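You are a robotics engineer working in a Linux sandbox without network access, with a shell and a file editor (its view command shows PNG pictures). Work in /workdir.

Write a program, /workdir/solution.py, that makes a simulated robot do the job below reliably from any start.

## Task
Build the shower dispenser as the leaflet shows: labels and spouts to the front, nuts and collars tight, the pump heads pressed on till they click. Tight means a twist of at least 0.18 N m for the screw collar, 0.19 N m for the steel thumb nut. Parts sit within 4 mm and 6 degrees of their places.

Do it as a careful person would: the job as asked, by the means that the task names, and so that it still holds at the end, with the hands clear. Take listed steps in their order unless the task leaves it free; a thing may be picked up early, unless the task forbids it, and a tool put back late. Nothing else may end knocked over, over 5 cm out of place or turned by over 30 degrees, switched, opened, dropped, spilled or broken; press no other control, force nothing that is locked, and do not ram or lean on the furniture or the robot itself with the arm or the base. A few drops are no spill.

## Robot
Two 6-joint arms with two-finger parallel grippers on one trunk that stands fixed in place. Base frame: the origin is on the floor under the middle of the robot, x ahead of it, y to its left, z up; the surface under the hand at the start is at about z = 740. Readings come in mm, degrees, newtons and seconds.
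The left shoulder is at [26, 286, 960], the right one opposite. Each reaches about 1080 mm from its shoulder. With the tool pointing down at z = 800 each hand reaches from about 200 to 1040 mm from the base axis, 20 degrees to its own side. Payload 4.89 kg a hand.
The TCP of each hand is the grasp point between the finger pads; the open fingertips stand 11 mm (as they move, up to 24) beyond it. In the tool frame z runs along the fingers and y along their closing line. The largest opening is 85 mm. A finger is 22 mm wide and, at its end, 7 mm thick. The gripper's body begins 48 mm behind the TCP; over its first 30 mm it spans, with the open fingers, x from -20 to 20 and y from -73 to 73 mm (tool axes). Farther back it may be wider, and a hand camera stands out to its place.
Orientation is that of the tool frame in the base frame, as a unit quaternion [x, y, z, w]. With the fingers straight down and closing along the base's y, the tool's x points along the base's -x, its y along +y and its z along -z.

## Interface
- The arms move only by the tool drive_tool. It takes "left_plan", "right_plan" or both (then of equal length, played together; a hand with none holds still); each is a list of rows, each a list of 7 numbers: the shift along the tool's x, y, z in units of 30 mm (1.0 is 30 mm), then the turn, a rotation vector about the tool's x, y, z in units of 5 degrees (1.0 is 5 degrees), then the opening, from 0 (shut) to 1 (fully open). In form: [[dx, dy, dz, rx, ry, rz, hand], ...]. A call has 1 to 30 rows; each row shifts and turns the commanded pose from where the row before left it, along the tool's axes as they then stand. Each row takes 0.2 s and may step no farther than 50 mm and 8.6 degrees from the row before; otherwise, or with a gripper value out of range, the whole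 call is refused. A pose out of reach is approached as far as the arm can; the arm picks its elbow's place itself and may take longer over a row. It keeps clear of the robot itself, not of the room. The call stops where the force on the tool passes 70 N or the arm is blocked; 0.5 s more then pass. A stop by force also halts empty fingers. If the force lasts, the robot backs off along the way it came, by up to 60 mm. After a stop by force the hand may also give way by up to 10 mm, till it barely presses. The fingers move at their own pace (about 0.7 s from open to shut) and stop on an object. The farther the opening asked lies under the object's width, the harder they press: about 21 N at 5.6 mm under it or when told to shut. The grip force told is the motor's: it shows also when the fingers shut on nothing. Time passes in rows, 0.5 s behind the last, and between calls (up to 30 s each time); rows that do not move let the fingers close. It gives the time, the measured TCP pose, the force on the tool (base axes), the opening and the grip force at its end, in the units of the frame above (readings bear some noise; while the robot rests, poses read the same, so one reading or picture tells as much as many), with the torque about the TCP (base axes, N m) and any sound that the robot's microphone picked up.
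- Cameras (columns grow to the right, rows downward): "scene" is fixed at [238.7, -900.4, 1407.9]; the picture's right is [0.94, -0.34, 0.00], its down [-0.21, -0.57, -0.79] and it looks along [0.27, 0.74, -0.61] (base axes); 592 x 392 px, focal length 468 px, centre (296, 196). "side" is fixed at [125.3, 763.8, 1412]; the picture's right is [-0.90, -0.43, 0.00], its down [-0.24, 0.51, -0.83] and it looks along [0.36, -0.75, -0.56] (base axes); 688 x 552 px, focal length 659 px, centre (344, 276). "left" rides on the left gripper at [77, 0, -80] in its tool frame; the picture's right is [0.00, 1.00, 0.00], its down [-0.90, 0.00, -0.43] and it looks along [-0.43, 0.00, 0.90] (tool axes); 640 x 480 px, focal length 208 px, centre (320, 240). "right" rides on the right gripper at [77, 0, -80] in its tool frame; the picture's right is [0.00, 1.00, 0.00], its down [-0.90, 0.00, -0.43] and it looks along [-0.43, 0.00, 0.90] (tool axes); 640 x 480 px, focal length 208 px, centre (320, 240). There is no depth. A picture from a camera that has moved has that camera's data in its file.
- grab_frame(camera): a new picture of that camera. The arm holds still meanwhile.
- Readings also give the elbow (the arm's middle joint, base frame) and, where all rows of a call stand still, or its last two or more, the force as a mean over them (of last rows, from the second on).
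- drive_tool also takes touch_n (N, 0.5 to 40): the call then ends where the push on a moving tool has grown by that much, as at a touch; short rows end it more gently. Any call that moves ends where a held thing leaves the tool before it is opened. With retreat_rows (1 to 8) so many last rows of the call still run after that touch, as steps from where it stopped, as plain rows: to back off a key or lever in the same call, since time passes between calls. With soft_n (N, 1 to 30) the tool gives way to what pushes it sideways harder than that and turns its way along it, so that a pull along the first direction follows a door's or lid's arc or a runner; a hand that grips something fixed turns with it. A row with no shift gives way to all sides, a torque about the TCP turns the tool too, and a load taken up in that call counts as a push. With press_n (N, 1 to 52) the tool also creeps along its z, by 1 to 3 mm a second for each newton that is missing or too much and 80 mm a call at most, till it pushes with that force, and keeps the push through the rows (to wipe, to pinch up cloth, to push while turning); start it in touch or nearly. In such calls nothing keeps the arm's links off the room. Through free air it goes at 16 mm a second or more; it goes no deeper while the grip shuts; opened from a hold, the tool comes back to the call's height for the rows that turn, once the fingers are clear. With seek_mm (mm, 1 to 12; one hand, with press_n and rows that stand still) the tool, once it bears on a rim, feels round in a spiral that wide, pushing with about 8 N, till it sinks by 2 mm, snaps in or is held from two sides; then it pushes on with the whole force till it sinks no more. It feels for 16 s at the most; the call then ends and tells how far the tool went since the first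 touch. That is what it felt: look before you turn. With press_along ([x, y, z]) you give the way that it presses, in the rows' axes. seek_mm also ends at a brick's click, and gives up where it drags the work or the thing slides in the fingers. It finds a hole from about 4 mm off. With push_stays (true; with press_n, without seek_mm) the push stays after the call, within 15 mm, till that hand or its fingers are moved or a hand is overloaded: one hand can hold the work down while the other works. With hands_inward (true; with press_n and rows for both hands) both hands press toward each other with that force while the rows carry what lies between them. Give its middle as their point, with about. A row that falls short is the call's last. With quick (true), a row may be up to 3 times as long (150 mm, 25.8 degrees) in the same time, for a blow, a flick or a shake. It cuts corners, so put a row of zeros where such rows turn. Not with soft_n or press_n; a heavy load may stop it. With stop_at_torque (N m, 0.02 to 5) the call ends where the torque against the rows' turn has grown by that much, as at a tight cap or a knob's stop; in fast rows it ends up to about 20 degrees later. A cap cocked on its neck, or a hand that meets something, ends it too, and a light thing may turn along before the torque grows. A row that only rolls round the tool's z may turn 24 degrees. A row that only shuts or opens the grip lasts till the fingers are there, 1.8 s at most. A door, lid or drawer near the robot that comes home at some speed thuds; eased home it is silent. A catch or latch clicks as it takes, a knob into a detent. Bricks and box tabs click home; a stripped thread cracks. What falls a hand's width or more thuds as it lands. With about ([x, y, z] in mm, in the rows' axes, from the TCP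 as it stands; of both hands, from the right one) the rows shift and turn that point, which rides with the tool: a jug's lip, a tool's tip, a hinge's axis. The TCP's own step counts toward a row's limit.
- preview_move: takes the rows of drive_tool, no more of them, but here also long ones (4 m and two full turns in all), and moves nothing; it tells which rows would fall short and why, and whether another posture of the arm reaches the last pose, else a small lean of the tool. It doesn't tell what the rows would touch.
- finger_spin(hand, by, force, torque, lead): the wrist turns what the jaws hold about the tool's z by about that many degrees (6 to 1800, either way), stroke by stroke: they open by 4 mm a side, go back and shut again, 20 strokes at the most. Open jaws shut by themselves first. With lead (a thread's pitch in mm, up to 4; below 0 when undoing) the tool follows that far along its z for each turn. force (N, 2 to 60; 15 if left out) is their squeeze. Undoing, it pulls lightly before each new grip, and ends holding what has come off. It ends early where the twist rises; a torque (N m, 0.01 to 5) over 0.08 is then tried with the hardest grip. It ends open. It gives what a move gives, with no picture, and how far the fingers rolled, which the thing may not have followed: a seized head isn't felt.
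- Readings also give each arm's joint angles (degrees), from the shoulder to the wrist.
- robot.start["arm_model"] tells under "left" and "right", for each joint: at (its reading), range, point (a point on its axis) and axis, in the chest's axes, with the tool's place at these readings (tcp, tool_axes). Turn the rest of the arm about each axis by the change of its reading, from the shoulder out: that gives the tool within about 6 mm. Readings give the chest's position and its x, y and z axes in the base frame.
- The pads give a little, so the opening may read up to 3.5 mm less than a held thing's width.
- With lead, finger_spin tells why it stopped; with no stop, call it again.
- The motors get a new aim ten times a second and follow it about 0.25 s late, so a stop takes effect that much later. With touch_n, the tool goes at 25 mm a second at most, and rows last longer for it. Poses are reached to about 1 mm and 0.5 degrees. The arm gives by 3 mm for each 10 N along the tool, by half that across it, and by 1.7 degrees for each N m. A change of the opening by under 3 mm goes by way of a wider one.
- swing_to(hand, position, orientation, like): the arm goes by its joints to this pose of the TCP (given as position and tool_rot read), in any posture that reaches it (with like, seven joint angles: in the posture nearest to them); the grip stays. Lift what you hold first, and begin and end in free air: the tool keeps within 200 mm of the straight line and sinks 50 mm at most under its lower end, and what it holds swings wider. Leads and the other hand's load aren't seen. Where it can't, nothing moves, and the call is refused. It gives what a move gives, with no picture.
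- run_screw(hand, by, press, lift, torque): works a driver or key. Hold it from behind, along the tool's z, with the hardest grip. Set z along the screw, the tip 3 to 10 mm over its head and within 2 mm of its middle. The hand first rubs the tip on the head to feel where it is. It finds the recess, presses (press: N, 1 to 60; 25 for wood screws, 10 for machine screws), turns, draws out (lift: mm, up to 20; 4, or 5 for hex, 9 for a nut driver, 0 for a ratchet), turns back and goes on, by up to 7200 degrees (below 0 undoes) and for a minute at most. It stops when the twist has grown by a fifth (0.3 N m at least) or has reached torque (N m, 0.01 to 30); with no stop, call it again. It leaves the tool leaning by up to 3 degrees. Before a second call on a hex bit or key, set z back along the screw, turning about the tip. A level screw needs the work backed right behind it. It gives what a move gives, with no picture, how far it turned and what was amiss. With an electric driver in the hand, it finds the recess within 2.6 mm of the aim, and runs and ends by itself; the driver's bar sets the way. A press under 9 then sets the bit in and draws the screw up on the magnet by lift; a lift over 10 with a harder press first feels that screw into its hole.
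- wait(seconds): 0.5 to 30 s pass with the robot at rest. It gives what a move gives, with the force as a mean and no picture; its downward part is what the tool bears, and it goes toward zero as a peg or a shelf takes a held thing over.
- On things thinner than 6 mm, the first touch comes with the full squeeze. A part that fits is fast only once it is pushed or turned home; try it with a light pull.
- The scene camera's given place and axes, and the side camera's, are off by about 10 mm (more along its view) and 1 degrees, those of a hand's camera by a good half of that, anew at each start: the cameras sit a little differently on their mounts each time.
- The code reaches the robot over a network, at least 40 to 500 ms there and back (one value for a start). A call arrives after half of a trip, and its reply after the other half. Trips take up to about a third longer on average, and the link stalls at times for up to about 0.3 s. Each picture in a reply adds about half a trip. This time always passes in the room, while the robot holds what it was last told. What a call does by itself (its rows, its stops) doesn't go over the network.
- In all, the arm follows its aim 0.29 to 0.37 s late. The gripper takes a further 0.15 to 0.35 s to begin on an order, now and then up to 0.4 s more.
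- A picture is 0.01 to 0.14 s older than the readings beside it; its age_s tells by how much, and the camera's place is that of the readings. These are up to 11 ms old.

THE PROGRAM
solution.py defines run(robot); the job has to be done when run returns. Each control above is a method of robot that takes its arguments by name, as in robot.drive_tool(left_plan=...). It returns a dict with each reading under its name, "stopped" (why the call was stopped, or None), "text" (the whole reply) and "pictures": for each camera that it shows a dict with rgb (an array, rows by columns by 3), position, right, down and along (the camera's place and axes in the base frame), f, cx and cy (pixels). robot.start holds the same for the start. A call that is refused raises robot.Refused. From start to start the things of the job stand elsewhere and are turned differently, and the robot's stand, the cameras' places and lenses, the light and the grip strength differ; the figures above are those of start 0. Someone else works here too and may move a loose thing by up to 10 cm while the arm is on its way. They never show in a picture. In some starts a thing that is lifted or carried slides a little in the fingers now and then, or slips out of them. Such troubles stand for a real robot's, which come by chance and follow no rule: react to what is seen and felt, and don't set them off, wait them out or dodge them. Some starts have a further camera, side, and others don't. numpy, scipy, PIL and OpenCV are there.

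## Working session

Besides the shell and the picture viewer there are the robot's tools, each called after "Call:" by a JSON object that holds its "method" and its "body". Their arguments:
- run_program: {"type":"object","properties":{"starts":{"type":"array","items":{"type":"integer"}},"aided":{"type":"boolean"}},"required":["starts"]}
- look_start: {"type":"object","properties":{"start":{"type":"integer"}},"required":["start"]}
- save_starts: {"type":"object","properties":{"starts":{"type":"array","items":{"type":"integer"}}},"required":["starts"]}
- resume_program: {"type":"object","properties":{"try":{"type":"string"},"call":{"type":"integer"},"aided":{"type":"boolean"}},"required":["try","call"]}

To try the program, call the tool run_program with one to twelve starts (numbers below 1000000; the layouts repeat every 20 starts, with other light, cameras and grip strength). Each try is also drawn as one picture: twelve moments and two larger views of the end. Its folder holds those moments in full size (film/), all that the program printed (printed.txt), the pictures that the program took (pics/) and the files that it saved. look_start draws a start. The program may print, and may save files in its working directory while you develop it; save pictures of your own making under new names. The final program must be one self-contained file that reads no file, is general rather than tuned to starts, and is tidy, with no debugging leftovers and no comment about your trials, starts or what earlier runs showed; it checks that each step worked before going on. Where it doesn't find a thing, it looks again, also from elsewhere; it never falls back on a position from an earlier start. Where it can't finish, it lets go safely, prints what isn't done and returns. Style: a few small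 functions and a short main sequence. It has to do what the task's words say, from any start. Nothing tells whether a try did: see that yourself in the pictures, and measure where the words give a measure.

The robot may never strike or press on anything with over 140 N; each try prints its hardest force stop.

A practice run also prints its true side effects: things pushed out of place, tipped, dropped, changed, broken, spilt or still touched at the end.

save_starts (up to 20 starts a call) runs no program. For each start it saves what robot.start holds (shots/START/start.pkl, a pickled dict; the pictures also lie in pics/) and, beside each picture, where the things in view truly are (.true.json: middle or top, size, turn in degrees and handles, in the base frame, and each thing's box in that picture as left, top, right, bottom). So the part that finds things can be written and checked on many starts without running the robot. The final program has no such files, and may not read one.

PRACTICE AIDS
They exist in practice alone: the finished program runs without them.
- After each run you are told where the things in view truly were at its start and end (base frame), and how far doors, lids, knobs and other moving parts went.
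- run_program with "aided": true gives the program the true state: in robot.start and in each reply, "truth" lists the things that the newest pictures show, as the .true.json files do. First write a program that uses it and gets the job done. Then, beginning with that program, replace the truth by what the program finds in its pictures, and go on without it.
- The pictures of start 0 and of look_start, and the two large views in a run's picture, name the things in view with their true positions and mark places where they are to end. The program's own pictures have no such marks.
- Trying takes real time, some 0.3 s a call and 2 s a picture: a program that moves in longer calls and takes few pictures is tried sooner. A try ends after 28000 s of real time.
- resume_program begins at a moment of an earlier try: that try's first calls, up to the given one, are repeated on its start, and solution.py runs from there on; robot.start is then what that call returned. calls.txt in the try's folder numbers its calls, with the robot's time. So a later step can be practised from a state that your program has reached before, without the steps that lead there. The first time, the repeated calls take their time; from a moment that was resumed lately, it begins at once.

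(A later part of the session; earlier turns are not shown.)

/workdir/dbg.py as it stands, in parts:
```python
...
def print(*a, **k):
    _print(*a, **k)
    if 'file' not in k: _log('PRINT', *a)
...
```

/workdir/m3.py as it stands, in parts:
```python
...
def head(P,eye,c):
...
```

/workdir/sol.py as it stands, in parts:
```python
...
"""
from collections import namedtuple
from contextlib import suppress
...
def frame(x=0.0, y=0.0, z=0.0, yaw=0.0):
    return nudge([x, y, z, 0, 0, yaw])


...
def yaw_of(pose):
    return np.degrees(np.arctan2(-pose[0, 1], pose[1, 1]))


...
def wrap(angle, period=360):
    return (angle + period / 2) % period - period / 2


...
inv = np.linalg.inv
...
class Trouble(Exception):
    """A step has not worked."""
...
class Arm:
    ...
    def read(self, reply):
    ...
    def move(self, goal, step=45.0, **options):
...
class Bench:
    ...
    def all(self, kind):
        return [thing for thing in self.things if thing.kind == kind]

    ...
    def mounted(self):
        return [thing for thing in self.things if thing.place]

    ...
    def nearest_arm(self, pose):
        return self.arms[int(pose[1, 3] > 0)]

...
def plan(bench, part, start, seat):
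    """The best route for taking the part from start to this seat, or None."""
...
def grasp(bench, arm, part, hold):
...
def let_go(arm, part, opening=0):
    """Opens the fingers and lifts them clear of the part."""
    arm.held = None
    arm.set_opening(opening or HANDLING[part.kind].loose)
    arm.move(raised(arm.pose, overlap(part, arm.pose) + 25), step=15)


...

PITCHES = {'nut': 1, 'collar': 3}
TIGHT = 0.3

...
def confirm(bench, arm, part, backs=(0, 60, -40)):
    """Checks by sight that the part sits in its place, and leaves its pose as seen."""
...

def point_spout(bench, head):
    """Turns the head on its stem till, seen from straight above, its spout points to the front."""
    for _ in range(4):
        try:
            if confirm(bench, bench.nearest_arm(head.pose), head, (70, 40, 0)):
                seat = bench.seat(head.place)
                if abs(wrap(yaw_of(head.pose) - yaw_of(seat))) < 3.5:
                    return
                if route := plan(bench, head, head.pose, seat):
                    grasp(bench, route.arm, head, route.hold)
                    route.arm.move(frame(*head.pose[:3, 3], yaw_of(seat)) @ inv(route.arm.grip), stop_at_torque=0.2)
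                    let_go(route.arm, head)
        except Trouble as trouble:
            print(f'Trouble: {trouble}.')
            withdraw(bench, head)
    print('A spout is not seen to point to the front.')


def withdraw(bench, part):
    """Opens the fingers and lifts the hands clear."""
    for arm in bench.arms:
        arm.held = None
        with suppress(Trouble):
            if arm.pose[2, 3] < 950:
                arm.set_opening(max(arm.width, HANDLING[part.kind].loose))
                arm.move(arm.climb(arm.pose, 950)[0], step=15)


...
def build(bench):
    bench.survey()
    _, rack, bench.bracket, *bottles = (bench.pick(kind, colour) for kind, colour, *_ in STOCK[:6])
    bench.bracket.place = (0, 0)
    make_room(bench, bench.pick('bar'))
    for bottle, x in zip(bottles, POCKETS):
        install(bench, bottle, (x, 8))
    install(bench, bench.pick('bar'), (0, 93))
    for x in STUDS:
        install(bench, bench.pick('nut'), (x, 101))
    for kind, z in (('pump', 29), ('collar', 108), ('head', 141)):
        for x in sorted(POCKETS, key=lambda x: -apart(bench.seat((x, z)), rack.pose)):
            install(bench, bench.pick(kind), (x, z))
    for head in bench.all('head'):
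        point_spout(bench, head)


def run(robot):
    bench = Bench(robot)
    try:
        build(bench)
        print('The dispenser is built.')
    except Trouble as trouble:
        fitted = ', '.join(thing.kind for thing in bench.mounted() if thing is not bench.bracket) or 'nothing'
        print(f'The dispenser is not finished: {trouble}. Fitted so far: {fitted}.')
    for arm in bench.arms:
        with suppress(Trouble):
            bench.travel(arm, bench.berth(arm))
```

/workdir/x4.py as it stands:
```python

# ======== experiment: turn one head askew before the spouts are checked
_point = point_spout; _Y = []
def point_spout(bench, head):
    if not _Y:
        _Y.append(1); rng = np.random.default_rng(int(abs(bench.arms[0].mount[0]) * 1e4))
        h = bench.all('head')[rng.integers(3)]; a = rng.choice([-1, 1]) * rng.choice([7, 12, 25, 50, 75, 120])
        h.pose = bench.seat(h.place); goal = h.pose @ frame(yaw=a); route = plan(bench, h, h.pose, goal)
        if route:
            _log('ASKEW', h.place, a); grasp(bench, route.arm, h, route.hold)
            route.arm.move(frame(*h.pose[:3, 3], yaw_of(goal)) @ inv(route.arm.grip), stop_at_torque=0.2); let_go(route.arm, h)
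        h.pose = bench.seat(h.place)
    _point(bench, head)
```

```bash
cd /workdir; cat src/c_arm.py src/d_bench.py
```

```text
# ---------------------------------------------------------------- arms

DOWN = np.diag([-1.0, 1, -1, 1])  # the tool pointing down; at yaw 0 its camera is on the robot's side
CAMERA = np.array([[0, -0.9028, -0.4301, 77], [1, 0, 0, 0], [0, -0.4301, 0.9028, -80], [0, 0, 0, 1]])
REACH = 805.0  # from an arm's hub to its wrist


class Trouble(Exception):
    """A step has not worked."""


@lru_cache
def fingers(width):
    """Points all over both fingers, in the tool frame."""
    rungs = finger(width)
    links = [np.linspace(low, high, 6) for low, high in zip(rungs, rungs[1:])]
    points = np.concatenate([np.linspace(link[:, :2], link[:, 2:], 5).reshape(-1, 3) for link in links])
    return np.vstack([points, points * [1, -1, 1]])


HOUSING = np.vstack([[*product((65, 82, 100), (-14, 0, 14), (-74, -100))], [*product((-20, 0, 20), (-15, 0, 15), (-48,))],
                     dots(55, -80), dots(45, -130), dots(45, -190)])
JOINT = np.vstack([dots(58, 0), dots(42, -42), [0, 0, -60]])


class Arm:
    def __init__(self, robot, name):
        self.robot, self.name, self.side = robot, name, 1 if name == 'left' else -1
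        self.hub = np.array([60.0, 420 * self.side, 960])
        self.mount, self.camera_offsets = np.zeros(6), []
        self.held, self.grip, self.gripped = None, None, 0.0
        self.opening, self.clicked = 85.0, False
        self.read(robot.start)

    def read(self, reply):
        self.pose = frame(*reply[self.name + '_position'])
        self.pose[:3, :3] = Rotation.from_quat(reply[self.name + '_tool_rot']).as_matrix()
        self.width = reply[self.name + '_gripper_width']
        self.clicked = self.clicked or 'snap' in reply['text']
        if self.held:
            self.held.pose = self.pose @ self.grip
        return reply

    def hold(self, part):
        """Notes that the fingers have shut on the part."""
        self.held, self.grip, self.gripped, self.opening = part, inv(self.pose) @ part.pose, self.width, 0

    def wrist(self, pose):
        """The middles of the three wrist joints, from the hand back."""
        first = apply(pose, [0, 0, -242])
        x, y, _ = first - self.hub
        plane = np.arctan2(y, x) + self.side * np.arcsin(134 / max(134, np.hypot(x, y)))
        across = np.array([-np.sin(plane), np.cos(plane), 0])
        link = np.cross(pose[:3, 2], across)
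        second = first - 100 * link / np.linalg.norm(link)
        return first, second, second + 134 * self.side * across

    def body(self, pose):
        """Points all over the hand's housing and the wrist."""
        return np.vstack([apply(pose, HOUSING), *(joint + JOINT for joint in self.wrist(pose))])

    def bulk(self, pose):
        """The same, with the fingers and what they hold."""
        points = [self.body(pose), apply(pose, fingers(max(self.width, self.opening)))]
        return np.vstack([*points, apply(pose @ self.grip, self.held.shape.points)] if self.held else points)

    def heading(self, pose):
        x, y, _ = self.wrist(pose)[2] - self.hub
        return np.degrees(np.arctan2(y, x))

    def twist(self, pose):
        """How far the wrist is rolled from its middle in this pose."""
        first, second, _ = self.wrist(pose)
        x, y, _ = (second - first) @ pose[:3, :3]
        return np.degrees(np.arctan2(y, x))

    def spare(self, pose):
        """How far the wrist then is from the end of its reach, and from the robot itself."""
        (x, y, _), _, third = self.wrist(pose)
        distance = np.linalg.norm(third - self.hub)
        return min(REACH - distance, distance - 170, x - 290 + 0.15 * min(0, self.side * y))

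    def reaches(self, pose):
        return self.spare(pose) > 0 and abs(self.twist(pose)) < 160

    def climb(self, pose, height):
        """Up from pose as far as the arm reaches, then on to that height nearer to its hub."""
        wrist, rise = self.wrist(pose)[2] - self.hub, max(0, height - pose[2, 3])
        out, up = wrist[:2], wrist[2]
        ceiling = np.sqrt(max(0, REACH ** 2 - out @ out)) - up
        excess = max(0, 1 - np.sqrt(REACH ** 2 - (up + rise) ** 2) / np.linalg.norm(out))
        return raised(pose, np.clip(ceiling, 0, rise)), frame(*-excess * out, rise) @ pose

    def path(self, start, goal, step=45.0):
        """Poses in a straight line to goal, with the wrist rolling within its range."""
        ends = []
        for pose in (start, goal):
            yaw = self.heading(pose) + self.twist(pose)
            lean = Rotation.from_matrix((frame(yaw=-yaw) @ pose @ DOWN)[:3, :3]).as_rotvec(degrees=True)
            ends.append(np.r_[pose[:3, 3], yaw, lean])
        change = ends[1] - ends[0]
        count = int(max(np.linalg.norm(change[:3]) / step, (abs(change[3]) + np.linalg.norm(change[4:])) / 8)) + 1
        return [frame(*way[:4]) @ nudge([0, 0, 0, *way[4:]]) @ DOWN for way in np.linspace(*ends, count + 1)]

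    def drive(self, steps, **options):
        """Runs these steps, each a pose as seen from the one before."""
        rows = [[*step[:3, 3] / 30, *Rotation.from_matrix(step[:3, :3]).as_rotvec(degrees=True) / 5, self.opening / 85]
                for step in steps]
        for first in range(0, len(rows), 30):
            plan = {self.name + '_plan': np.array(rows[first:first + 30]).tolist()}
            try:
                reply = self.read(self.robot.drive_tool(**plan, **options))
            except self.robot.Refused as refusal:
                raise Trouble(f'a move was refused: {refusal}') from None
            if self.held and (self.width < self.gripped - 5 or 'left the tool' in reply['text']):
                part, self.held = self.held, None
                raise Trouble(f'the {part.kind} has left the fingers')
            if reply['stopped']:
                break
        return reply

    def move(self, goal, step=45.0, **options):
        poses = self.path(self.pose, goal, step)
        reply = self.drive([inv(a) @ b for a, b in zip(poses, poses[1:])], **options)
        if 'left the tool' in reply['text']:
            return self.move(goal, step, **options)
        if not options and np.linalg.norm((self.pose - goal)[:3, 3]) > 12:
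            raise Trouble(f'the {self.name} arm fell short: {reply["stopped"]}')
        return reply

    def settle(self, goal, within=0.4):
        """Moves to goal, then takes out what error is left."""
        self.move(goal)
        for _ in range(6):
            if apart(self.pose, goal) < within and abs(wrap(yaw_of(self.pose) - yaw_of(goal))) < 0.8 * within:
                break
            self.move(0.3 * self.pose + 0.7 * goal)

    def lower(self, goal, force):
        """Goes down to goal in stages, each aimed anew, till a push of that force stops it."""
        depth = self.pose[2, 3] - goal[2, 3]
        for height in np.linspace(depth, 0, int(np.clip(depth / 9, 1, 4)) + 1)[1:]:
            if self.move(raised(goal, height), step=4, touch_n=force)['stopped']:
                break

    def spin(self, **options):
        return self.read(self.robot.finger_spin(hand=self.name, force=15, **options))

    def set_opening(self, opening):
        self.opening = min(opening, 85)
        self.drive([np.eye(4)])

    def picture(self):
        """A picture, with the camera's place brought in line with the TCP's readings."""
        picture = dict(self.robot.grab_frame(camera=self.name)['pictures'][self.name])
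        tool = place_of(picture) @ inv(CAMERA)
        self.camera_offsets.append((tool - self.pose)[:3, 3])
        offset = np.median(self.camera_offsets, axis=0)
        picture['position'] = picture['position'] - offset
        self.pose = frame(*-offset) @ tool
        if self.held:
            self.held.pose = self.pose @ self.grip
        return picture | {'tool': self.pose, 'width': self.width}

    def look(self):
        return View(self.picture(), self.mount)


# ---------------------------------------------------------------- the bench: what lies where

# kind, colour, how many, height of the foot; those that are surest to find come first
STOCK = [('leaflet', 'paper', 1, TABLE), ('rack', 'wood', 1, TABLE), ('bracket', 'grey', 1, TABLE),
         ('bottle', 'orange', 1, TABLE), ('bottle', 'cream', 1, TABLE), ('bottle', 'green', 1, TABLE),
         ('pump', 'light', 3, TABLE + 8), ('collar', 'light', 3, TABLE), ('nut', 'light', 2, TABLE),
         ('head', 'grey', 3, TABLE)]
SIDES, ANY = (0, 90, 180, 270), tuple(range(0, 360, 15))
MIDDLE, EXTENT = frame(675, 0, 0, -90), (650, 375)  # the part of the table that the arms reach


class Bench:
    def __init__(self, robot):
        self.robot = robot
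        self.arms = [Arm(robot, 'right'), Arm(robot, 'left')]
        self.things, self.bracket = [], None

    def all(self, kind):
        return [thing for thing in self.things if thing.kind == kind]

    def but(self, *things):
        return [thing for thing in self.things if thing not in things]

    def mounted(self):
        return [thing for thing in self.things if thing.place]

    def seat(self, place):
        return self.bracket.pose @ frame(place[0], 0, place[1])

    def clearance(self, points, *ignored, least=50.0):
        """The least distance from these points to the things on the bench, if it is under the given one."""
        for thing in self.but(*ignored):
            local = apply(inv(thing.pose), points)
            near = local[(abs(local - thing.shape.centre) < thing.shape.half + least).all(1)]
            least = thing.shape.distance(near).min(initial=least)
        return least

    def room(self, arm, poses):
        """The least clearance of the hand, with what it holds, in these poses."""
        points = np.vstack([arm.bulk(pose) for pose in poses])
        return min(self.clearance(points, arm.held), points[:, 2].min() - TABLE)

    def in_sight(self, hand, point, *ignored):
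        """Whether nothing stands between this point and the camera of a hand in that pose."""
        return self.clearance(np.linspace((hand @ CAMERA)[:3, 3], point, 40), *ignored) > 8

    def go(self, arm, goal):
        """Takes the hand to goal: directly if that is near and free, else over all things."""
        other = self.arms[arm is self.arms[0]]
        if np.linalg.norm(other.pose[:3, 3] - self.berth(other)[:3, 3]) > 30:
            self.travel(other, self.berth(other))
        if apart(arm.pose, goal) < 120 and self.room(arm, arm.path(arm.pose, goal, 10)[1:]) > 12:
            return arm.move(goal)
        return self.travel(arm, goal)

    def travel(self, arm, goal):
        """Up, across and down; a part is carried no higher than it has to be."""
        hang = max(pose[2, 3] - arm.bulk(pose)[:, 2].min() for pose in (arm.pose, goal))
        for height in np.arange(TABLE + (45 if arm.held else 150) + hang, 1200, 20):
            route = [*arm.climb(arm.pose, height), *arm.climb(goal, height)[::-1]]
            if self.room(arm, arm.path(route[1], route[2], 15)) > 18:
                break
        for pose in [*route, goal]:
            if np.linalg.norm(pose[:3, 3] - arm.pose[:3, 3]) > 4 or pose is goal:
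                arm.move(pose)

    @staticmethod
    def berth(arm):
        return frame(400, 540 * arm.side, 1080) @ DOWN

    def overview(self, arm, yaw=0, shift=0):
        """Pictures of this arm's half of the table."""
        pictures = []
        for x, y in ((500, 420), (720, 400), (740, 90), (500, 110)):
            self.go(arm, frame(x - shift / 2, (y + shift) * arm.side, 1060, yaw * arm.side) @ DOWN)
            pictures.append(arm.picture())
        return pictures

    def calibrate(self, arm, pictures):
        """Finds how the camera sits on the hand, from views of the lock bar from all sides; gives the bar."""
        views = [View(picture, rough_mount(pictures)) for picture in pictures]
        _, pose = next(scan(Thing('bar', raised(MIDDLE, TABLE + 12)), views, EXTENT, 45))
        for x, y, z, yaw in ((0, 0, 940, 0), (0, 40, 940, -90), (0, -40, 940, 90), (20, 0, 1040, -150 * arm.side)):
            arm.move(frame(pose[0, 3] + x, pose[1, 3] + y, z, yaw + arm.heading(pose) * (z > 1000)) @ DOWN)
            pictures = [*pictures, arm.picture()]
        results = []
        for lean in (0, 0.7, -0.7):
            mount = rough_mount(pictures) + [0, 0, 0, lean, 0, 0]
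            views = [View(picture, mount) for picture in pictures]
            bar = Thing('bar', next(scan(Thing('bar', pose), views[:4], 20, 4))[1])
            fit(bar, views, slack=ON_TABLE + (0, 0, 0, 1, 1, 1), mount=mount, reaches=(8, 6, 4, 3))
            results.append((fit(bar, views, slack=ON_TABLE + (1,) * 6, mount=mount), mount, bar))
        share, arm.mount, bar = max(results, key=itemgetter(0))
        return bar if share > 0.65 else None

    def survey(self):
        """Calibrates both cameras and finds everything on the table."""
        views = []
        for arm in self.arms:
            for yaw, shift in ((0, 0), (30, 40), (-30, -40)):
                pictures = self.overview(arm, yaw, shift)
                bar = self.calibrate(arm, pictures)
                if bar:
                    break
            else:
                raise Trouble('the lock bar is not to be found')
            views += [View(picture, arm.mount) for picture in pictures]
        self.things = [bar, Thing('rest', upright(bar.pose, TABLE))]
        self.take_stock(views)

    def overviews(self):
        """Pictures of the whole table, each time from other places."""
        for yaw, shift in ((50, 40), (-50, -50), (90, -20)):
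            yield [View(picture, arm.mount) for arm in self.arms for picture in self.overview(arm, yaw, shift)]

    def take_stock(self, views):
        """Adds the things that are still missing."""
        for kind, colour, count, foot in STOCK:
            missing = count - sum(thing.colour == colour for thing in self.all(kind))
            if missing:
                like = Thing(kind, raised(MIDDLE, foot), colour)
                self.things += candidates(like, self.things, views, EXTENT, 45 if kind == 'leaflet' else 180, missing)

    def pick(self, kind, colour=None):
        """The loose thing of this kind that has the most room round it; looks for one if none is known."""
        overviews = self.overviews()
        while not (loose := [thing for thing in self.all(kind) if colour in (None, thing.colour) and not thing.place]):
            views = next(overviews, None)
            if not views:
                raise Trouble(f'no {kind} is to be found')
            self.take_stock(views)
        return max(loose, key=lambda thing: self.clearance(apply(thing.pose, dots(25, 20)), thing))

    def spot(self, thing, views, reach=12, turn=10):
        """Finds the thing in these views, near where it was. A head's round body fits any yaw, so all are tried."""
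        if thing.stands:
            found = candidates(thing, self.but(thing), views, reach, 180 if thing.kind == 'head' else turn)
        else:
            trial = Thing(thing.kind, thing.pose, thing.colour)
            found = [trial] * int(refit(trial, views, self.but(thing), slack=(3, 3, 0, 0, 0, 3), about=trial.middle) > 0.35)
        if found:
            thing.pose = found[0].pose
        return bool(found)

    def spot_assembly(self, view, reach=8, turn=3):
        """Finds the bracket with all that is on it."""
        whole = joined(self.mounted(), self.bracket.pose, view)
        others = self.but(*self.mounted())
        found = len(whole.shape.marks) > 40 and candidates(whole, others, [view], reach, turn, faint=0.45)
        if found:
            self.shift_assembly(found[0].pose)
        return bool(found)

    def shift_assembly(self, pose):
        self.bracket.pose = pose
        for thing in self.mounted():
            thing.pose = self.seat(thing.place)

    def vantage(self, arm, pose, height, back=0, yaws=ANY, twist=0):
        """A free hand pose, at this height or over it and drawn back by so much, from which to look down on pose."""
        for z in np.arange(height, 1100, 20):
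            hands = [frame(*pose[:2, 3], z, yaw) @ frame(back) @ DOWN for yaw in yaws]
            for hand in sorted(hands, key=lambda hand: abs(arm.twist(hand) - twist) - 3 * min(0, arm.spare(hand))):
                hand = arm.climb(hand, z)[1]
                if abs(arm.twist(hand)) < 160 and self.room(arm, [hand]) > 15:
                    return hand
        return arm.climb(frame(*pose[:2, 3], 1130, arm.heading(pose)) @ DOWN, 1130)[1]

    def nearest_arm(self, pose):
        return self.arms[int(pose[1, 3] > 0)]

    def circle(self, pose, height):
        """Views of this place from three sides."""
        arm, pose, views = self.nearest_arm(pose), frame(max(380, pose[0, 3]), pose[1, 3]), []
        arm.opening = 85
        for turn in (-110, 0, 110):
            self.go(arm, self.vantage(arm, pose, height, 0, arm.heading(pose) + turn + np.array([0, 15, -15])))
            views.append(arm.look())
        return views

    def find(self, part):
        """Looks for a part that may lie anyhow: round the place where it was, then all over the table.
        Tells whether it was found."""
        last = upright(part.middle, TABLE)
        best = 0.35, last
        spots = [frame(x, y, TABLE) for x in (520, 780) for y in range(-500, 501, 250)]
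        for part.pose in [last, *sorted(spots, key=lambda spot: apart(spot, last))]:
            share, part.pose = identify(part, self.but(part), self.circle(part.pose, 930), 150)
            if share > 0.25:
                views = self.circle(part.middle, max(890, part.top + 60))
                best = max(best, identify(part, self.but(part), views, 30), key=itemgetter(0))
            if best[0] > (0.5 if part.kind == 'bottle' else 0.65):
                break
        part.pose = pose = best[1]
        if tilt_of(pose) < 8:
            part.pose = upright(pose, pose[2, 3] if pose[2, 3] > TABLE + 3 else TABLE)
        return pose is not last

    def watch(self, view, part):
        """Keeps track of the loose things round the part."""
        for thing in self.but(part):
            if thing.kind in HANDLING and not thing.place and apart(thing.pose, part.pose) < 200:
                if view.sees(apply(thing.pose, thing.shape.face), self.but(thing)).all():
                    self.spot(thing, [view]) or self.spot(thing, [view], 120, 180)

    def face_label(self, arm, bottle):
        """Turns the bottle's frame so that its front is the side with the label; tells whether it could."""
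        stands, seen = {}, {}
        for side in SIDES:
            hands = (bottle.pose @ frame(yaw=side + skew) @ frame(0, -out, height, 90) @ DOWN
                     for out, height in ((25, 155), (10, 190), (0, 155)) for skew in (0, 25, -25))
            label = apply(bottle.pose @ frame(yaw=side), [0, -25, 50])
            stands[side] = next((hand for hand in hands if arm.reaches(hand) and self.room(arm, [hand]) > 10
                                 and self.in_sight(hand, label, bottle)), None)
        stands = {side: hand for side, hand in stands.items() if hand is not None}
        while stands and max(seen.values(), default=0) < 0.045:
            side = min(stands, key=lambda side: abs(arm.twist(stands[side]) - arm.twist(arm.pose)))
            self.go(arm, stands.pop(side))
            view = arm.look()
            if self.spot(bottle, [view]) and (strength := print_on(bottle, side, view, self.but(bottle))) is not None:
                seen[side] = strength
        labelled = [max(seen, key=seen.get)] if max(seen.values(), default=0) > 0.025 else [*{*SIDES} - {*seen}]
        if len(labelled) == 1:
            bottle.pose = bottle.pose @ frame(yaw=labelled[0])
        return len(labelled) == 1
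```

```bash
cd /workdir; cat src/e_handling.py
```

```text
# ---------------------------------------------------------------- handling one part

# tips: the fingertips' height over the part's foot; width: as gripped; wide, loose: the openings to take it and
# to let it go; turns: the hand's yaws on it; spins: the yaws that it may have in its place; stops: heights over
# its place at which to take aim; proud: how far over its place it rests before it is screwed or pressed home
Handling = namedtuple('Handling', 'tips width wide loose turns spins stops proud')
HANDLING = {
    'bottle': Handling(64, 50, 72, 60, SIDES, (0,), (24,), 0),
    'bar': Handling(1.5, 40, 54, 50, (0, 180), (0, 180), (32,), 0),
    'nut': Handling(2.5, 24, 44, 36, ANY, ANY, (21,), 6),
    'pump': Handling(97, 12, 34, 30, ANY, ANY, (97, 42), 0),
    'collar': Handling(3, 33, 52, 44, ANY, ANY, (48, 20), 6),
    'head': Handling(3, 24, 44, 36, ANY[4:9] + ANY[16:21], (0,), (14,), 5),
}
# Where a part that has fallen over can be taken, the best first: the place on its axis,
# its width there, and how far past the axis the fingertips reach.
WAISTS = {
    'bottle': [*((z, 50, depth) for depth in (14, 2, -12) for z in (62, 40, 18)), (101, 24, 6)],
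    'bar': [(4, 40, 2.5)],
    'nut': [(9.5, 24, 5), (9.5, 24, 2)],
    'pump': [(110.5, 12, 6), (110.5, 12, 2.5), (80, 15, 3)],
    'collar': [(9, 33, 7), (9, 33, 2.5)],
    'head': [(-2, 24, 2), (-4, 24, 2), (8, 24, 3)],
}
# pose: the hand's, in the part's frame; flaw: how much worse it is than the best hold
Hold = namedtuple('Hold', 'pose width wide flaw')
# goal: the part's pose at the end; on the way to a seat, its pose against that seat
Route = namedtuple('Route', 'arm hold goal')


def from_above(kind, turn):
    how = HANDLING[kind]
    return Hold(frame(z=how.tips + fingertip(how.width), yaw=turn) @ DOWN, how.width, how.wide, 0)


def off_table(hand, width):
    """The hand's pose, raised as far as its fingers need to clear the table."""
    lowest = min(apply(hand, fingers(opening))[:, 2].min() for opening in (width, width + 12))
    return raised(hand, max(0, TABLE + 1 - lowest))


def holds(part, pose, aslant):
    """The ways to take the part in this pose: from above if it stands, else aslant, or by its two ends."""
    turns, height, found = HANDLING[part.kind].turns, part.shape.height, []
    if tilt_of(pose) < 3 and not aslant:
        return [from_above(part.kind, turn) for turn in turns]
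    ways = [(frame(yaw=turn) @ DOWN @ nudge([0, 0, 0, 0, lean, 0]), WAISTS[part.kind])
            for turn, lean in product({*SIDES, *turns[::2]}, range(-180, 180, 18))]
    if height < 30:
        ways += [(frame(yaw=turn) @ nudge([0, 0, 0, side, 0, 0]), [(height / 2, height, 5)]) for turn in ANY for side in (90, -90)]
    for way, waists in ways:
        for rank, (z, width, depth) in enumerate(waists if (pose @ way)[2, 2] < -0.5 else ()):
            hand = pose @ frame(z=z) @ way @ frame(z=depth - fingertip(width))
            hold = inv(pose) @ off_table(hand, width)
            lift = (pose @ hold - hand)[2, 3]
            if lift < 10 and part.shape.distance(apply(hold, np.vstack([fingers(width + 3), HOUSING]))).min() > 0.2:
                found.append(Hold(hold, width, width + 12, 0.2 * rank))
    return found


def rate(bench, arm, part, hand, opening):
    """How well the hand can hold the part there: its clearance on the way down, less a little for awkwardness."""
    if hand[2, 2] > -0.5 or not arm.reaches(raised(hand, HANDLING[part.kind].stops[0] + 10)):
        return -np.inf
    body, rises = arm.body(hand), range(0, 100 if hand[2, 2] > -0.99 else 1, 12)
    points = np.vstack([body, apply(hand, fingers(opening))])
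    swept = np.vstack([points + [0, 0, rise] for rise in rises])
    room = min(bench.clearance(swept, part, least=12), body[:, 2].min() - TABLE - 5)
    return room - abs(arm.twist(hand)) / 200 - max(0, 1 - arm.spare(hand) / 100) - (1 + hand[2, 2]) - 3 * abs(hand[2, 1])


def takes(bench, part, pose, aslant=False):
    """The ways in which an arm can take the part in this pose, each as (rating, arm, hold), the best first."""
    rated = []
    for hold in holds(part, pose, aslant):
        hand = pose @ hold.pose
        misses = sum(alike(hand, miss) for miss in part.misses)
        rated += [(rate(bench, arm, part, hand, hold.wide) - hold.flaw - 2 * misses, arm, hold) for arm in bench.arms]
    return sorted((way for way in rated if way[0] > 0.5), key=itemgetter(0), reverse=True)


def plan(bench, part, start, seat):
    """The best route for taking the part from start to this seat, or None."""
    how, best = HANDLING[part.kind], (2, None)
    for take, arm, hold in takes(bench, part, start):
        for spin in (frame(yaw=yaw) for yaw in how.spins if 0.9 * take + 1.1 > best[0]):
            put = rate(bench, arm, part, seat @ spin @ hold.pose, how.loose)
            best = max(best, (0.8 * min(take, put) + 0.1 * (take + put), Route(arm, hold, spin)), key=itemgetter(0))
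    return best[1]


def free_spots(bench, part):
    """Places of bare table, those midway between the arms first."""
    first, spots = bench.all('rest')[0].pose[0, 3] - 60, []
    poses = [frame(x, y, TABLE) for x in np.arange(first, 750, 30) for y in range(-420, 421, 30)]
    for pose in sorted(poses, key=lambda pose: -min(arm.spare(pose @ DOWN) for arm in bench.arms)):
        if all(apart(pose, other) > 50 for other in (part.middle, *part.stops, *spots)):
            if bench.clearance(apply(pose, np.vstack([dots(part.shape.radius, 10), [0, 0, 10]])), part) > 35:
                spots.append(pose)
    return spots[:12]


def detours(bench, part):
    """Routes to bare table: first those that leave the part upright, then those that leave it on its side."""
    spots, ways = free_spots(bench, part), takes(bench, part, part.pose, aslant=True)
    for angle, (_, arm, hold) in product((90, -90) if part.kind == 'pump' else (0, 90, -90), ways):
        lie = part.shape.laid(hold.pose[:3, int(abs(hold.pose[2, 1]) < 0.5)] * angle)
        for spot in spots if (lie @ hold.pose)[2, 2] < -0.5 else ():
            goals = [spot @ frame(yaw=yaw) @ lie for yaw in ANY]
            rated = [(rate(bench, arm, part, off_table(goal @ hold.pose, hold.width), 85), goal) for goal in goals]
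            for put, goal in sorted(rated, key=itemgetter(0), reverse=True):
                if put > 8 and bench.clearance(apply(goal, part.shape.points), part) > 20:
                    yield Route(arm, hold, goal)


def inspect(bench, arm, part):
    """Goes over the part and finds it precisely, from other sides too if need be."""
    for twist in (0, 60, -60):
        bench.go(arm, bench.vantage(arm, part.middle, max(930, part.top + 90), twist=twist))
        view = arm.look()
        if bench.spot(part, [view]):
            return bench.watch(view, part)
        if part.stands:
            bench.spot(part, [view], 120, 180)
    raise Trouble(f'the {part.kind} is not where it was')


def regard(arm, view):
    """Measures how the held part sits in the fingers; tells how far it has slid sideways. One view can't tell a
    small part's slide toward the camera from one along the fingers, so only long parts are fitted freely."""
    part, before, trials = arm.held, arm.held.pose, []
    for z in (0, 3, -3, 7, 12, 18):
        part.pose = arm.pose @ frame(z=z) @ arm.grip
        turn = 10 * (part.kind in ('bottle', 'bar'))
        trials.append((fit(part, [view], slack=(0, 0, 4, 0, 0, turn), about=arm.pose) - 0.05 * bool(z), part.pose))
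    share, part.pose = max([(0.35, before), *trials], key=itemgetter(0))
    pose = part.pose
    if part.kind not in ('bottle', 'bar', 'pump') or refit(part, [view], slack=(4, 0.5, 4, 0, 2, turn), about=arm.pose) < share + 0.1:
        part.pose = pose
    arm.grip = inv(arm.pose) @ part.pose
    ends = part.shape.outline(np.zeros(3))[:, 0]
    return np.linalg.norm((apply(part.pose, ends) - apply(before, ends))[:, :2], axis=1).max()


def overlap(part, hand):
    """How far the fingers of the hand in this pose reach below the part's top."""
    return part.top - apply(hand, fingers(HANDLING[part.kind].width))[:, 2].min()


def grasp(bench, arm, part, hold):
    hand = part.pose @ hold.pose
    over = overlap(part, hand) + 12
    arm.opening = hold.wide
    bench.go(arm, raised(hand, over + 25))
    if not bench.spot(part, [arm.look()], turn=25) or not alike(hand, part.pose @ hold.pose):
        part.misses.append(hand)
        raise Trouble(f'the {part.kind} is not seen where it was')
    hand = part.pose @ hold.pose
    arm.settle(raised(hand, over), 1)
    arm.move(raised(hand, 1), step=5, touch_n=8)
    if arm.pose[2, 3] - hand[2, 3] < 4.5:
        arm.settle(hand, 0.8)
        arm.set_opening(0)
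    if abs(arm.width - hold.width) > 4:
        part.misses.append(hand)
        raise Trouble(f'the fingers have missed the {part.kind}')
    view = arm.look()
    part.pose = arm.pose @ frame(0, -(inv(arm.pose) @ part.pose)[1, 3]) @ inv(arm.pose) @ part.pose
    refit(part, [view], slack=(1.2, 0.5, 0, 0, 0, 3 * (part.kind in ('bottle', 'bar'))), about=arm.pose)
    arm.hold(part)


def take(bench, arm, part, hold):
    grasp(bench, arm, part, hold)
    part.origin, arm.clicked = part.pose, False
    if arm.move(raised(arm.pose, 10), step=5, touch_n=20)['stopped']:
        arm.held = None
        raise Trouble(f'the {part.kind} is held fast')
    arm.move(raised(arm.pose, HANDLING[part.kind].stops[0]), step=12)


def let_go(arm, part, opening=0):
    """Opens the fingers and lifts them clear of the part."""
    arm.held = None
    arm.set_opening(opening or HANDLING[part.kind].loose)
    arm.move(raised(arm.pose, overlap(part, arm.pose) + 25), step=15)


def offer(bench, arm, goal):
    """Brings the held part down onto goal; tells how far over it the part has come to rest."""
    part, how = arm.held, HANDLING[arm.held.kind]

    def aim(height):
        return raised(goal, height) @ inv(arm.grip)

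    def height():
        return part.pose[2, 3] - goal[2, 3]

    bench.go(arm, aim(how.stops[0] + 25))
    regard(arm, arm.look())
    for stop, following in zip(how.stops, (*how.stops[1:], -2)):
        for _ in range(4):
            arm.settle(aim(stop))
            if regard(arm, arm.look()) < 0.6:
                break
        arm.lower(aim(following), 5)
        if height() > max(following, how.proud, 4) + 2.5:
            arm.drive([np.eye(4)] * 3, press_n=6, seek_mm=3, press_along=(-arm.pose[2, :3]).tolist())
            arm.lower(raised(arm.pose, min(-0.5, following - height())), 5)
        if height() > max(following, how.proud, 4) + 2.5:
            break
    return height()


def set_down(bench, arm, goal, opening=0):
    part = arm.held
    offer(bench, arm, off_table(goal @ inv(arm.grip), arm.width) @ arm.grip)
    let_go(arm, part, opening)
    part.pose = goal


def locate_assembly(bench, arm):
    """Finds the bracket with all that is on it, looking square across it."""
    for back in (80, 30, 110):
        pose = bench.bracket.pose
        bench.go(arm, bench.vantage(arm, pose, 950, back, yaw_of(pose) + np.array([90, -90])))
        view = arm.look()
        if bench.spot_assembly(view):
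            return
        bench.spot_assembly(view, 120, 60)
    raise Trouble('the bracket does not show clearly')


def sight(bench, route, place):
    """Takes a small part near its place and finds the assembly from there; tells whether it could."""
    arm = route.arm
    hand = raised(bench.seat(place) @ route.goal @ route.hold.pose, HANDLING[arm.held.kind].stops[0] + 55)
    bench.go(arm, bench.vantage(arm, hand, hand[2, 3], 15, [yaw_of(hand)]))
    return bench.spot_assembly(arm.look())


def insert(bench, route, place):
    """Puts the held part in its place, as far as it goes by itself, and keeps hold of it."""
    arm, part, how = route.arm, route.arm.held, HANDLING[route.arm.held.kind]
    for attempt in range(3):
        if attempt or part.kind not in ('bottle', 'bar') and not sight(bench, route, place):
            locate_assembly(bench, arm)
        height = offer(bench, arm, bench.seat(place) @ route.goal)
        if height < max(how.proud, 4) + 2.5:
            return
        arm.move(raised(arm.pose, how.stops[0] + 15 - height), step=10)
    raise Trouble(f'the {part.kind} does not go into its place')


def leads_on(bench, part, pose, place):
    """Whether the part, put down in this pose, would be a step nearer to its place."""
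    if part.stands or part.kind == 'pump':
        return bool(plan(bench, part, pose, bench.seat(place)))
    righting = (rating for rating, _, hold in takes(bench, part, pose) if hold.pose[2, 2] < -0.5 and hold.pose[2, 0] > 0)
    return tilt_of(pose) < 3 or next(righting, 0) > 9


def relay(bench, part, place):
    """Puts the part where a hand can take it on from: on bare table, an upright pump in a free bottle."""
    if part.kind == 'pump' and part.stands:
        for neck in ((x, place[1]) for x in POCKETS):
            vacant = all(apart(bench.seat(neck), pump.pose) > 20 for pump in bench.all('pump'))
            route = vacant and plan(bench, part, part.pose, bench.seat(neck))
            if route and plan(bench, part, bench.seat(neck), bench.seat(place)):
                take(bench, route.arm, part, route.hold)
                insert(bench, route, neck)
                let_go(route.arm, part)
                part.pose = bench.seat(neck)
                return
    else:
        routes = [*islice(detours(bench, part), 100)]
        for arm, hold, goal in chain((route for route in routes if leads_on(bench, part, route.goal, place)), routes):
            part.stops.append(goal)
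            take(bench, arm, part, hold)
            set_down(bench, arm, goal, 85)
            return part.stands or bench.find(part)
    raise Trouble(f'no hand can get at the {part.kind}')


def bring(bench, part, place):
    """Takes the part to its place, by way of other spots if need be; gives the arm that holds it."""
    for _ in range(4):
        route = plan(bench, part, part.pose, bench.seat(place))
        arm = route.arm if route else bench.nearest_arm(part.pose)
        arm.opening = 85.0 if part.kind in ('bottle', 'bar') else HANDLING[part.kind].wide + 10
        if part.kind in ('bottle', 'bar'):
            locate_assembly(bench, arm)
        inspect(bench, arm, part)
        if part.kind in ('pump', 'bar') or part.stands and (part.kind != 'bottle' or bench.face_label(arm, part)):
            if route := plan(bench, part, part.pose, bench.seat(place)):
                take(bench, route.arm, part, route.hold)
                insert(bench, route, place)
                return route.arm
        relay(bench, part, place)
    raise Trouble(f'no hand can bring the {part.kind} to its place')
```

```bash
cd /workdir; cat pn.py; ls runs/035_start222/pics | tail -20; cat t3.py
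```

```text
import sys,glob,re
def pic(run,n):
    """file of the picture taken in call n"""
    calls=[int(l.split()[0]) for l in open(f'runs/{run}/calls.txt') if 'grab_frame' in l]
    files=sorted((f for f in glob.glob(f'runs/{run}/pics/*.png') if not f.split('/')[-1].startswith('000_')),key=lambda f:int(f.split('/')[-1].split('_')[0]))
    assert len(files)==len(calls),(len(files),len(calls))
    return files[max(i for i,c in enumerate(calls) if c<=n)]
if __name__=='__main__':
    from mont import mont
    mont([pic(sys.argv[1],int(n)) for n in sys.argv[4:]],'v/a.png',int(sys.argv[2]),float(sys.argv[3]),sys.argv[4:])
754_left.json
754_left.png
763_left.json
763_left.png
772_right.json
772_right.png
778_left.json
778_left.png
783_left.json
783_left.png
791_right.json
791_right.png
797_left.json
797_left.png
803_left.json
803_left.png
812_right.json
812_right.png
817_left.json
817_left.png
import pickle,glob,sys,json
from sol import *
from pn import pic
from PIL import Image
def mkview(run,v,mount=None):
    n,tool,width,m,given=v
    f=pic(run,int(n.split('_')[0]));j=json.load(open(f[:-4]+'.json'))
    p=dict(rgb=np.array(Image.open(f).convert('RGB')),right=given[:3,0],down=given[:3,1],along=given[:3,2],position=given[:3,3],f=j['f'],cx=j['cx'],cy=j['cy'],tool=tool,width=width)
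    return View(p,m if mount is None else mount)
def things_of(others):
    O=[]
    for kk,pp,cc,pl in others: t=Thing(kk,pp,cc);t.place=pl;O.append(t)
    return O
def assemblies(run,arm):
    """(n, view, mounted things, others, pose, q, truth)"""
    S=pickle.load(open(f'runs/{run}/snaps.pkl','rb'));last=None;out=[]
    for n,k,c,p0,p,q,others,opt,views,truth in S:
        if k=='assembly':
            if arm in views[0][0] and last is not None:
                b=[t for t in last if t.kind=='bracket'][0];b.place=(0,0)
                M=[Thing(t.kind,p@frame(t.place[0],0,t.place[1]),t.colour) for t in last if t.place]
                out.append((n,mkview(run,views[0]),np.copy(views[0][3]),M,things_of(others),p,q,truth))
        elif any(o[0]=='bracket' for o in others): last=things_of(others)
    return out
if __name__=='__main__':
  for spec in sys.argv[1:]:
    run,arm=spec.split(':');A=assemblies(run,arm);print(spec,A[0][2].round(2))
    mount=A[0][2].copy()
    for n,v,m,M,O,p,q,truth in A:
        t=[t for t in truth if 'bracket' in t['name']][0]
        err=lambda p:(apply(p,[0,2,59])[:2]-t['centre'][:2]).round(1)
        w=joined(M,p,v);q0=fit(w,[v],O);e0=err(w.pose)
        mm=m.copy();q1=fit(w,[v],O,slack=ON_TABLE+(0,0,2,.5,.5,0),mount=mm)
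        print(n,f'{q:.2f} {q0:.2f}',e0,f'-> {q1:.2f}',err(w.pose),(mm-m).round(2))
```

```bash
cd /workdir; export OMP_NUM_THREADS=1 OPENBLAS_NUM_THREADS=1; python pn.py 035_start222 2 1 720 726 739 744
```

```text
(no output)
```

View /workdir/v/a.png

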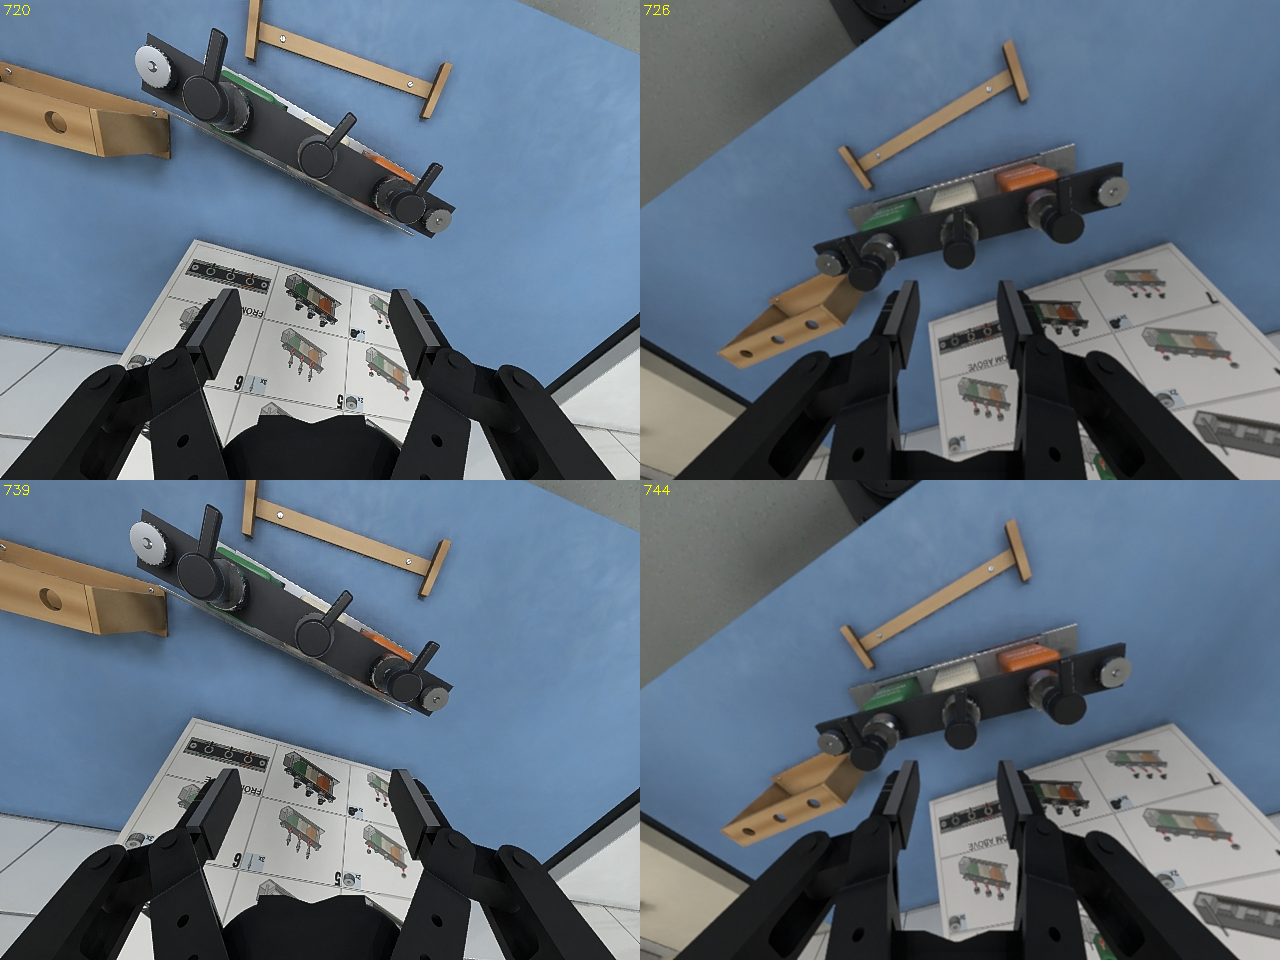

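```bash
cd /workdir; cp -r src src_035; python - <<'E'
p='src/f_job.py'; s=open(p).read()
old=s[s.index('def point_spout'):s.index('def withdraw')]
new='''def point_spout(bench, head):
    """Turns the head on its stem till, seen from straight above, its spout points to the front; tells whether it does."""
    for _ in range(5):
        try:
            if confirm(bench, bench.nearest_arm(head.pose), head, (70, 40, 0)):
                seat = bench.seat(head.place)
                askew = wrap(yaw_of(head.pose) - yaw_of(seat))
                if abs(askew) < 3.5:
                    return True
                if route := plan(bench, head, head.pose, seat):
                    grasp(bench, route.arm, head, route.hold)
                    route.arm.move(head.pose @ frame(yaw=-askew) @ inv(route.arm.grip), stop_at_torque=0.2)
                    let_go(route.arm, head)
                    head.pose = seat
        except Trouble as trouble:
            print(f'Trouble: {trouble}.')
            withdraw(bench, head)
    return False


'''
s=s.replace(old,new)
s=s.replace('''    for head in bench.all('head'):
        point_spout(bench, head)
''','''    if not all([point_spout(bench, head) for head in bench.all('head')]):
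        raise Trouble('not all spouts are seen to point to the front')
''')
s=s.replace('''        fitted = ', '.join(thing.kind for thing in bench.mounted() if thing is not bench.bracket) or 'nothing'
        print(f'The dispenser is not finished: {trouble}. Fitted so far: {fitted}.')
''','''        missing = PARTS - Counter(thing.kind for thing in bench.mounted())
        print(f'The dispenser is not finished: {trouble}. Still to fit: {", ".join(missing.elements()) or "nothing"}.')
''')
s=s.replace('''PITCHES = {'nut': 1, 'collar': 3}
''','''PARTS = Counter(bottle=3, bar=1, nut=2, pump=3, collar=3, head=3)
PITCHES = {'nut': 1, 'collar': 3}
''')
open(p,'w').write(s)
p='src/a_shapes.py'; s=open(p).read()
s=s.replace('from collections import namedtuple','from collections import Counter, namedtuple')
open(p,'w').write(s)
s=open('x4.py').read()
s=s.replace("    _point(bench, head)\n","    return _point(bench, head)\n")
open('x4.py','w').write(s)
E
./build.sh final; cat > unused.py <<'E'
import ast,collections
t=ast.parse(open('sol.py').read())
defs=set();use=collections.Counter()
for n in ast.walk(t):
    if isinstance(n,(ast.FunctionDef,ast.ClassDef)): defs.add(n.name)
    if isinstance(n,(ast.Import,ast.ImportFrom)): defs|={(a.asname or a.name) for a in n.names}
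    if isinstance(n,ast.Name):
        if isinstance(n.ctx,ast.Store): defs.add(n.id)
        else: use[n.id]+=1
    if isinstance(n,ast.Attribute):
        if isinstance(n.ctx,ast.Store): defs.add(n.attr)
        else: use[n.attr]+=1
print('unused',sorted(d for d in defs if not use[d]))
import builtins
args={a.arg for n in ast.walk(t) if isinstance(n,ast.arguments) for a in n.args+n.kwonlyargs+[x for x in (n.vararg,n.kwarg) if x]}|{n.name for n in ast.walk(t) if isinstance(n,ast.ExceptHandler)}
print('undefined',{n.id for n in ast.walk(t) if isinstance(n,ast.Name)}-defs-args-set(dir(builtins)))
for f in ast.walk(t):
    if isinstance(f,ast.FunctionDef):
        names={n.id for n in ast.walk(f) if isinstance(n,ast.Name) and isinstance(n.ctx,ast.Load)}
        st={n.id for n in ast.walk(f) if isinstance(n,ast.Name) and isinstance(n.ctx,ast.Store)}|{a.arg for a in f.args.args}
        if st-names-{'_','self'}: print(f.name,st-names-{'_','self'})
print(max(len(l) for l in open('sol.py')), sorted([(f.end_lineno-f.lineno+1,f.name) for f in ast.walk(t) if isinstance(f,ast.FunctionDef)])[-8:])
E
python unused.py
```

```text
unused ['_', '__init__', 'run']
undefined set()
tighten {'bench'}
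leave {'bench', 'seat'}
136 [(20, 'relay'), (21, 'grasp'), (22, 'identify'), (22, 'make_room'), (22, 'tighten'), (24, 'offer'), (34, 'fit'), (44, 'scan')]
```

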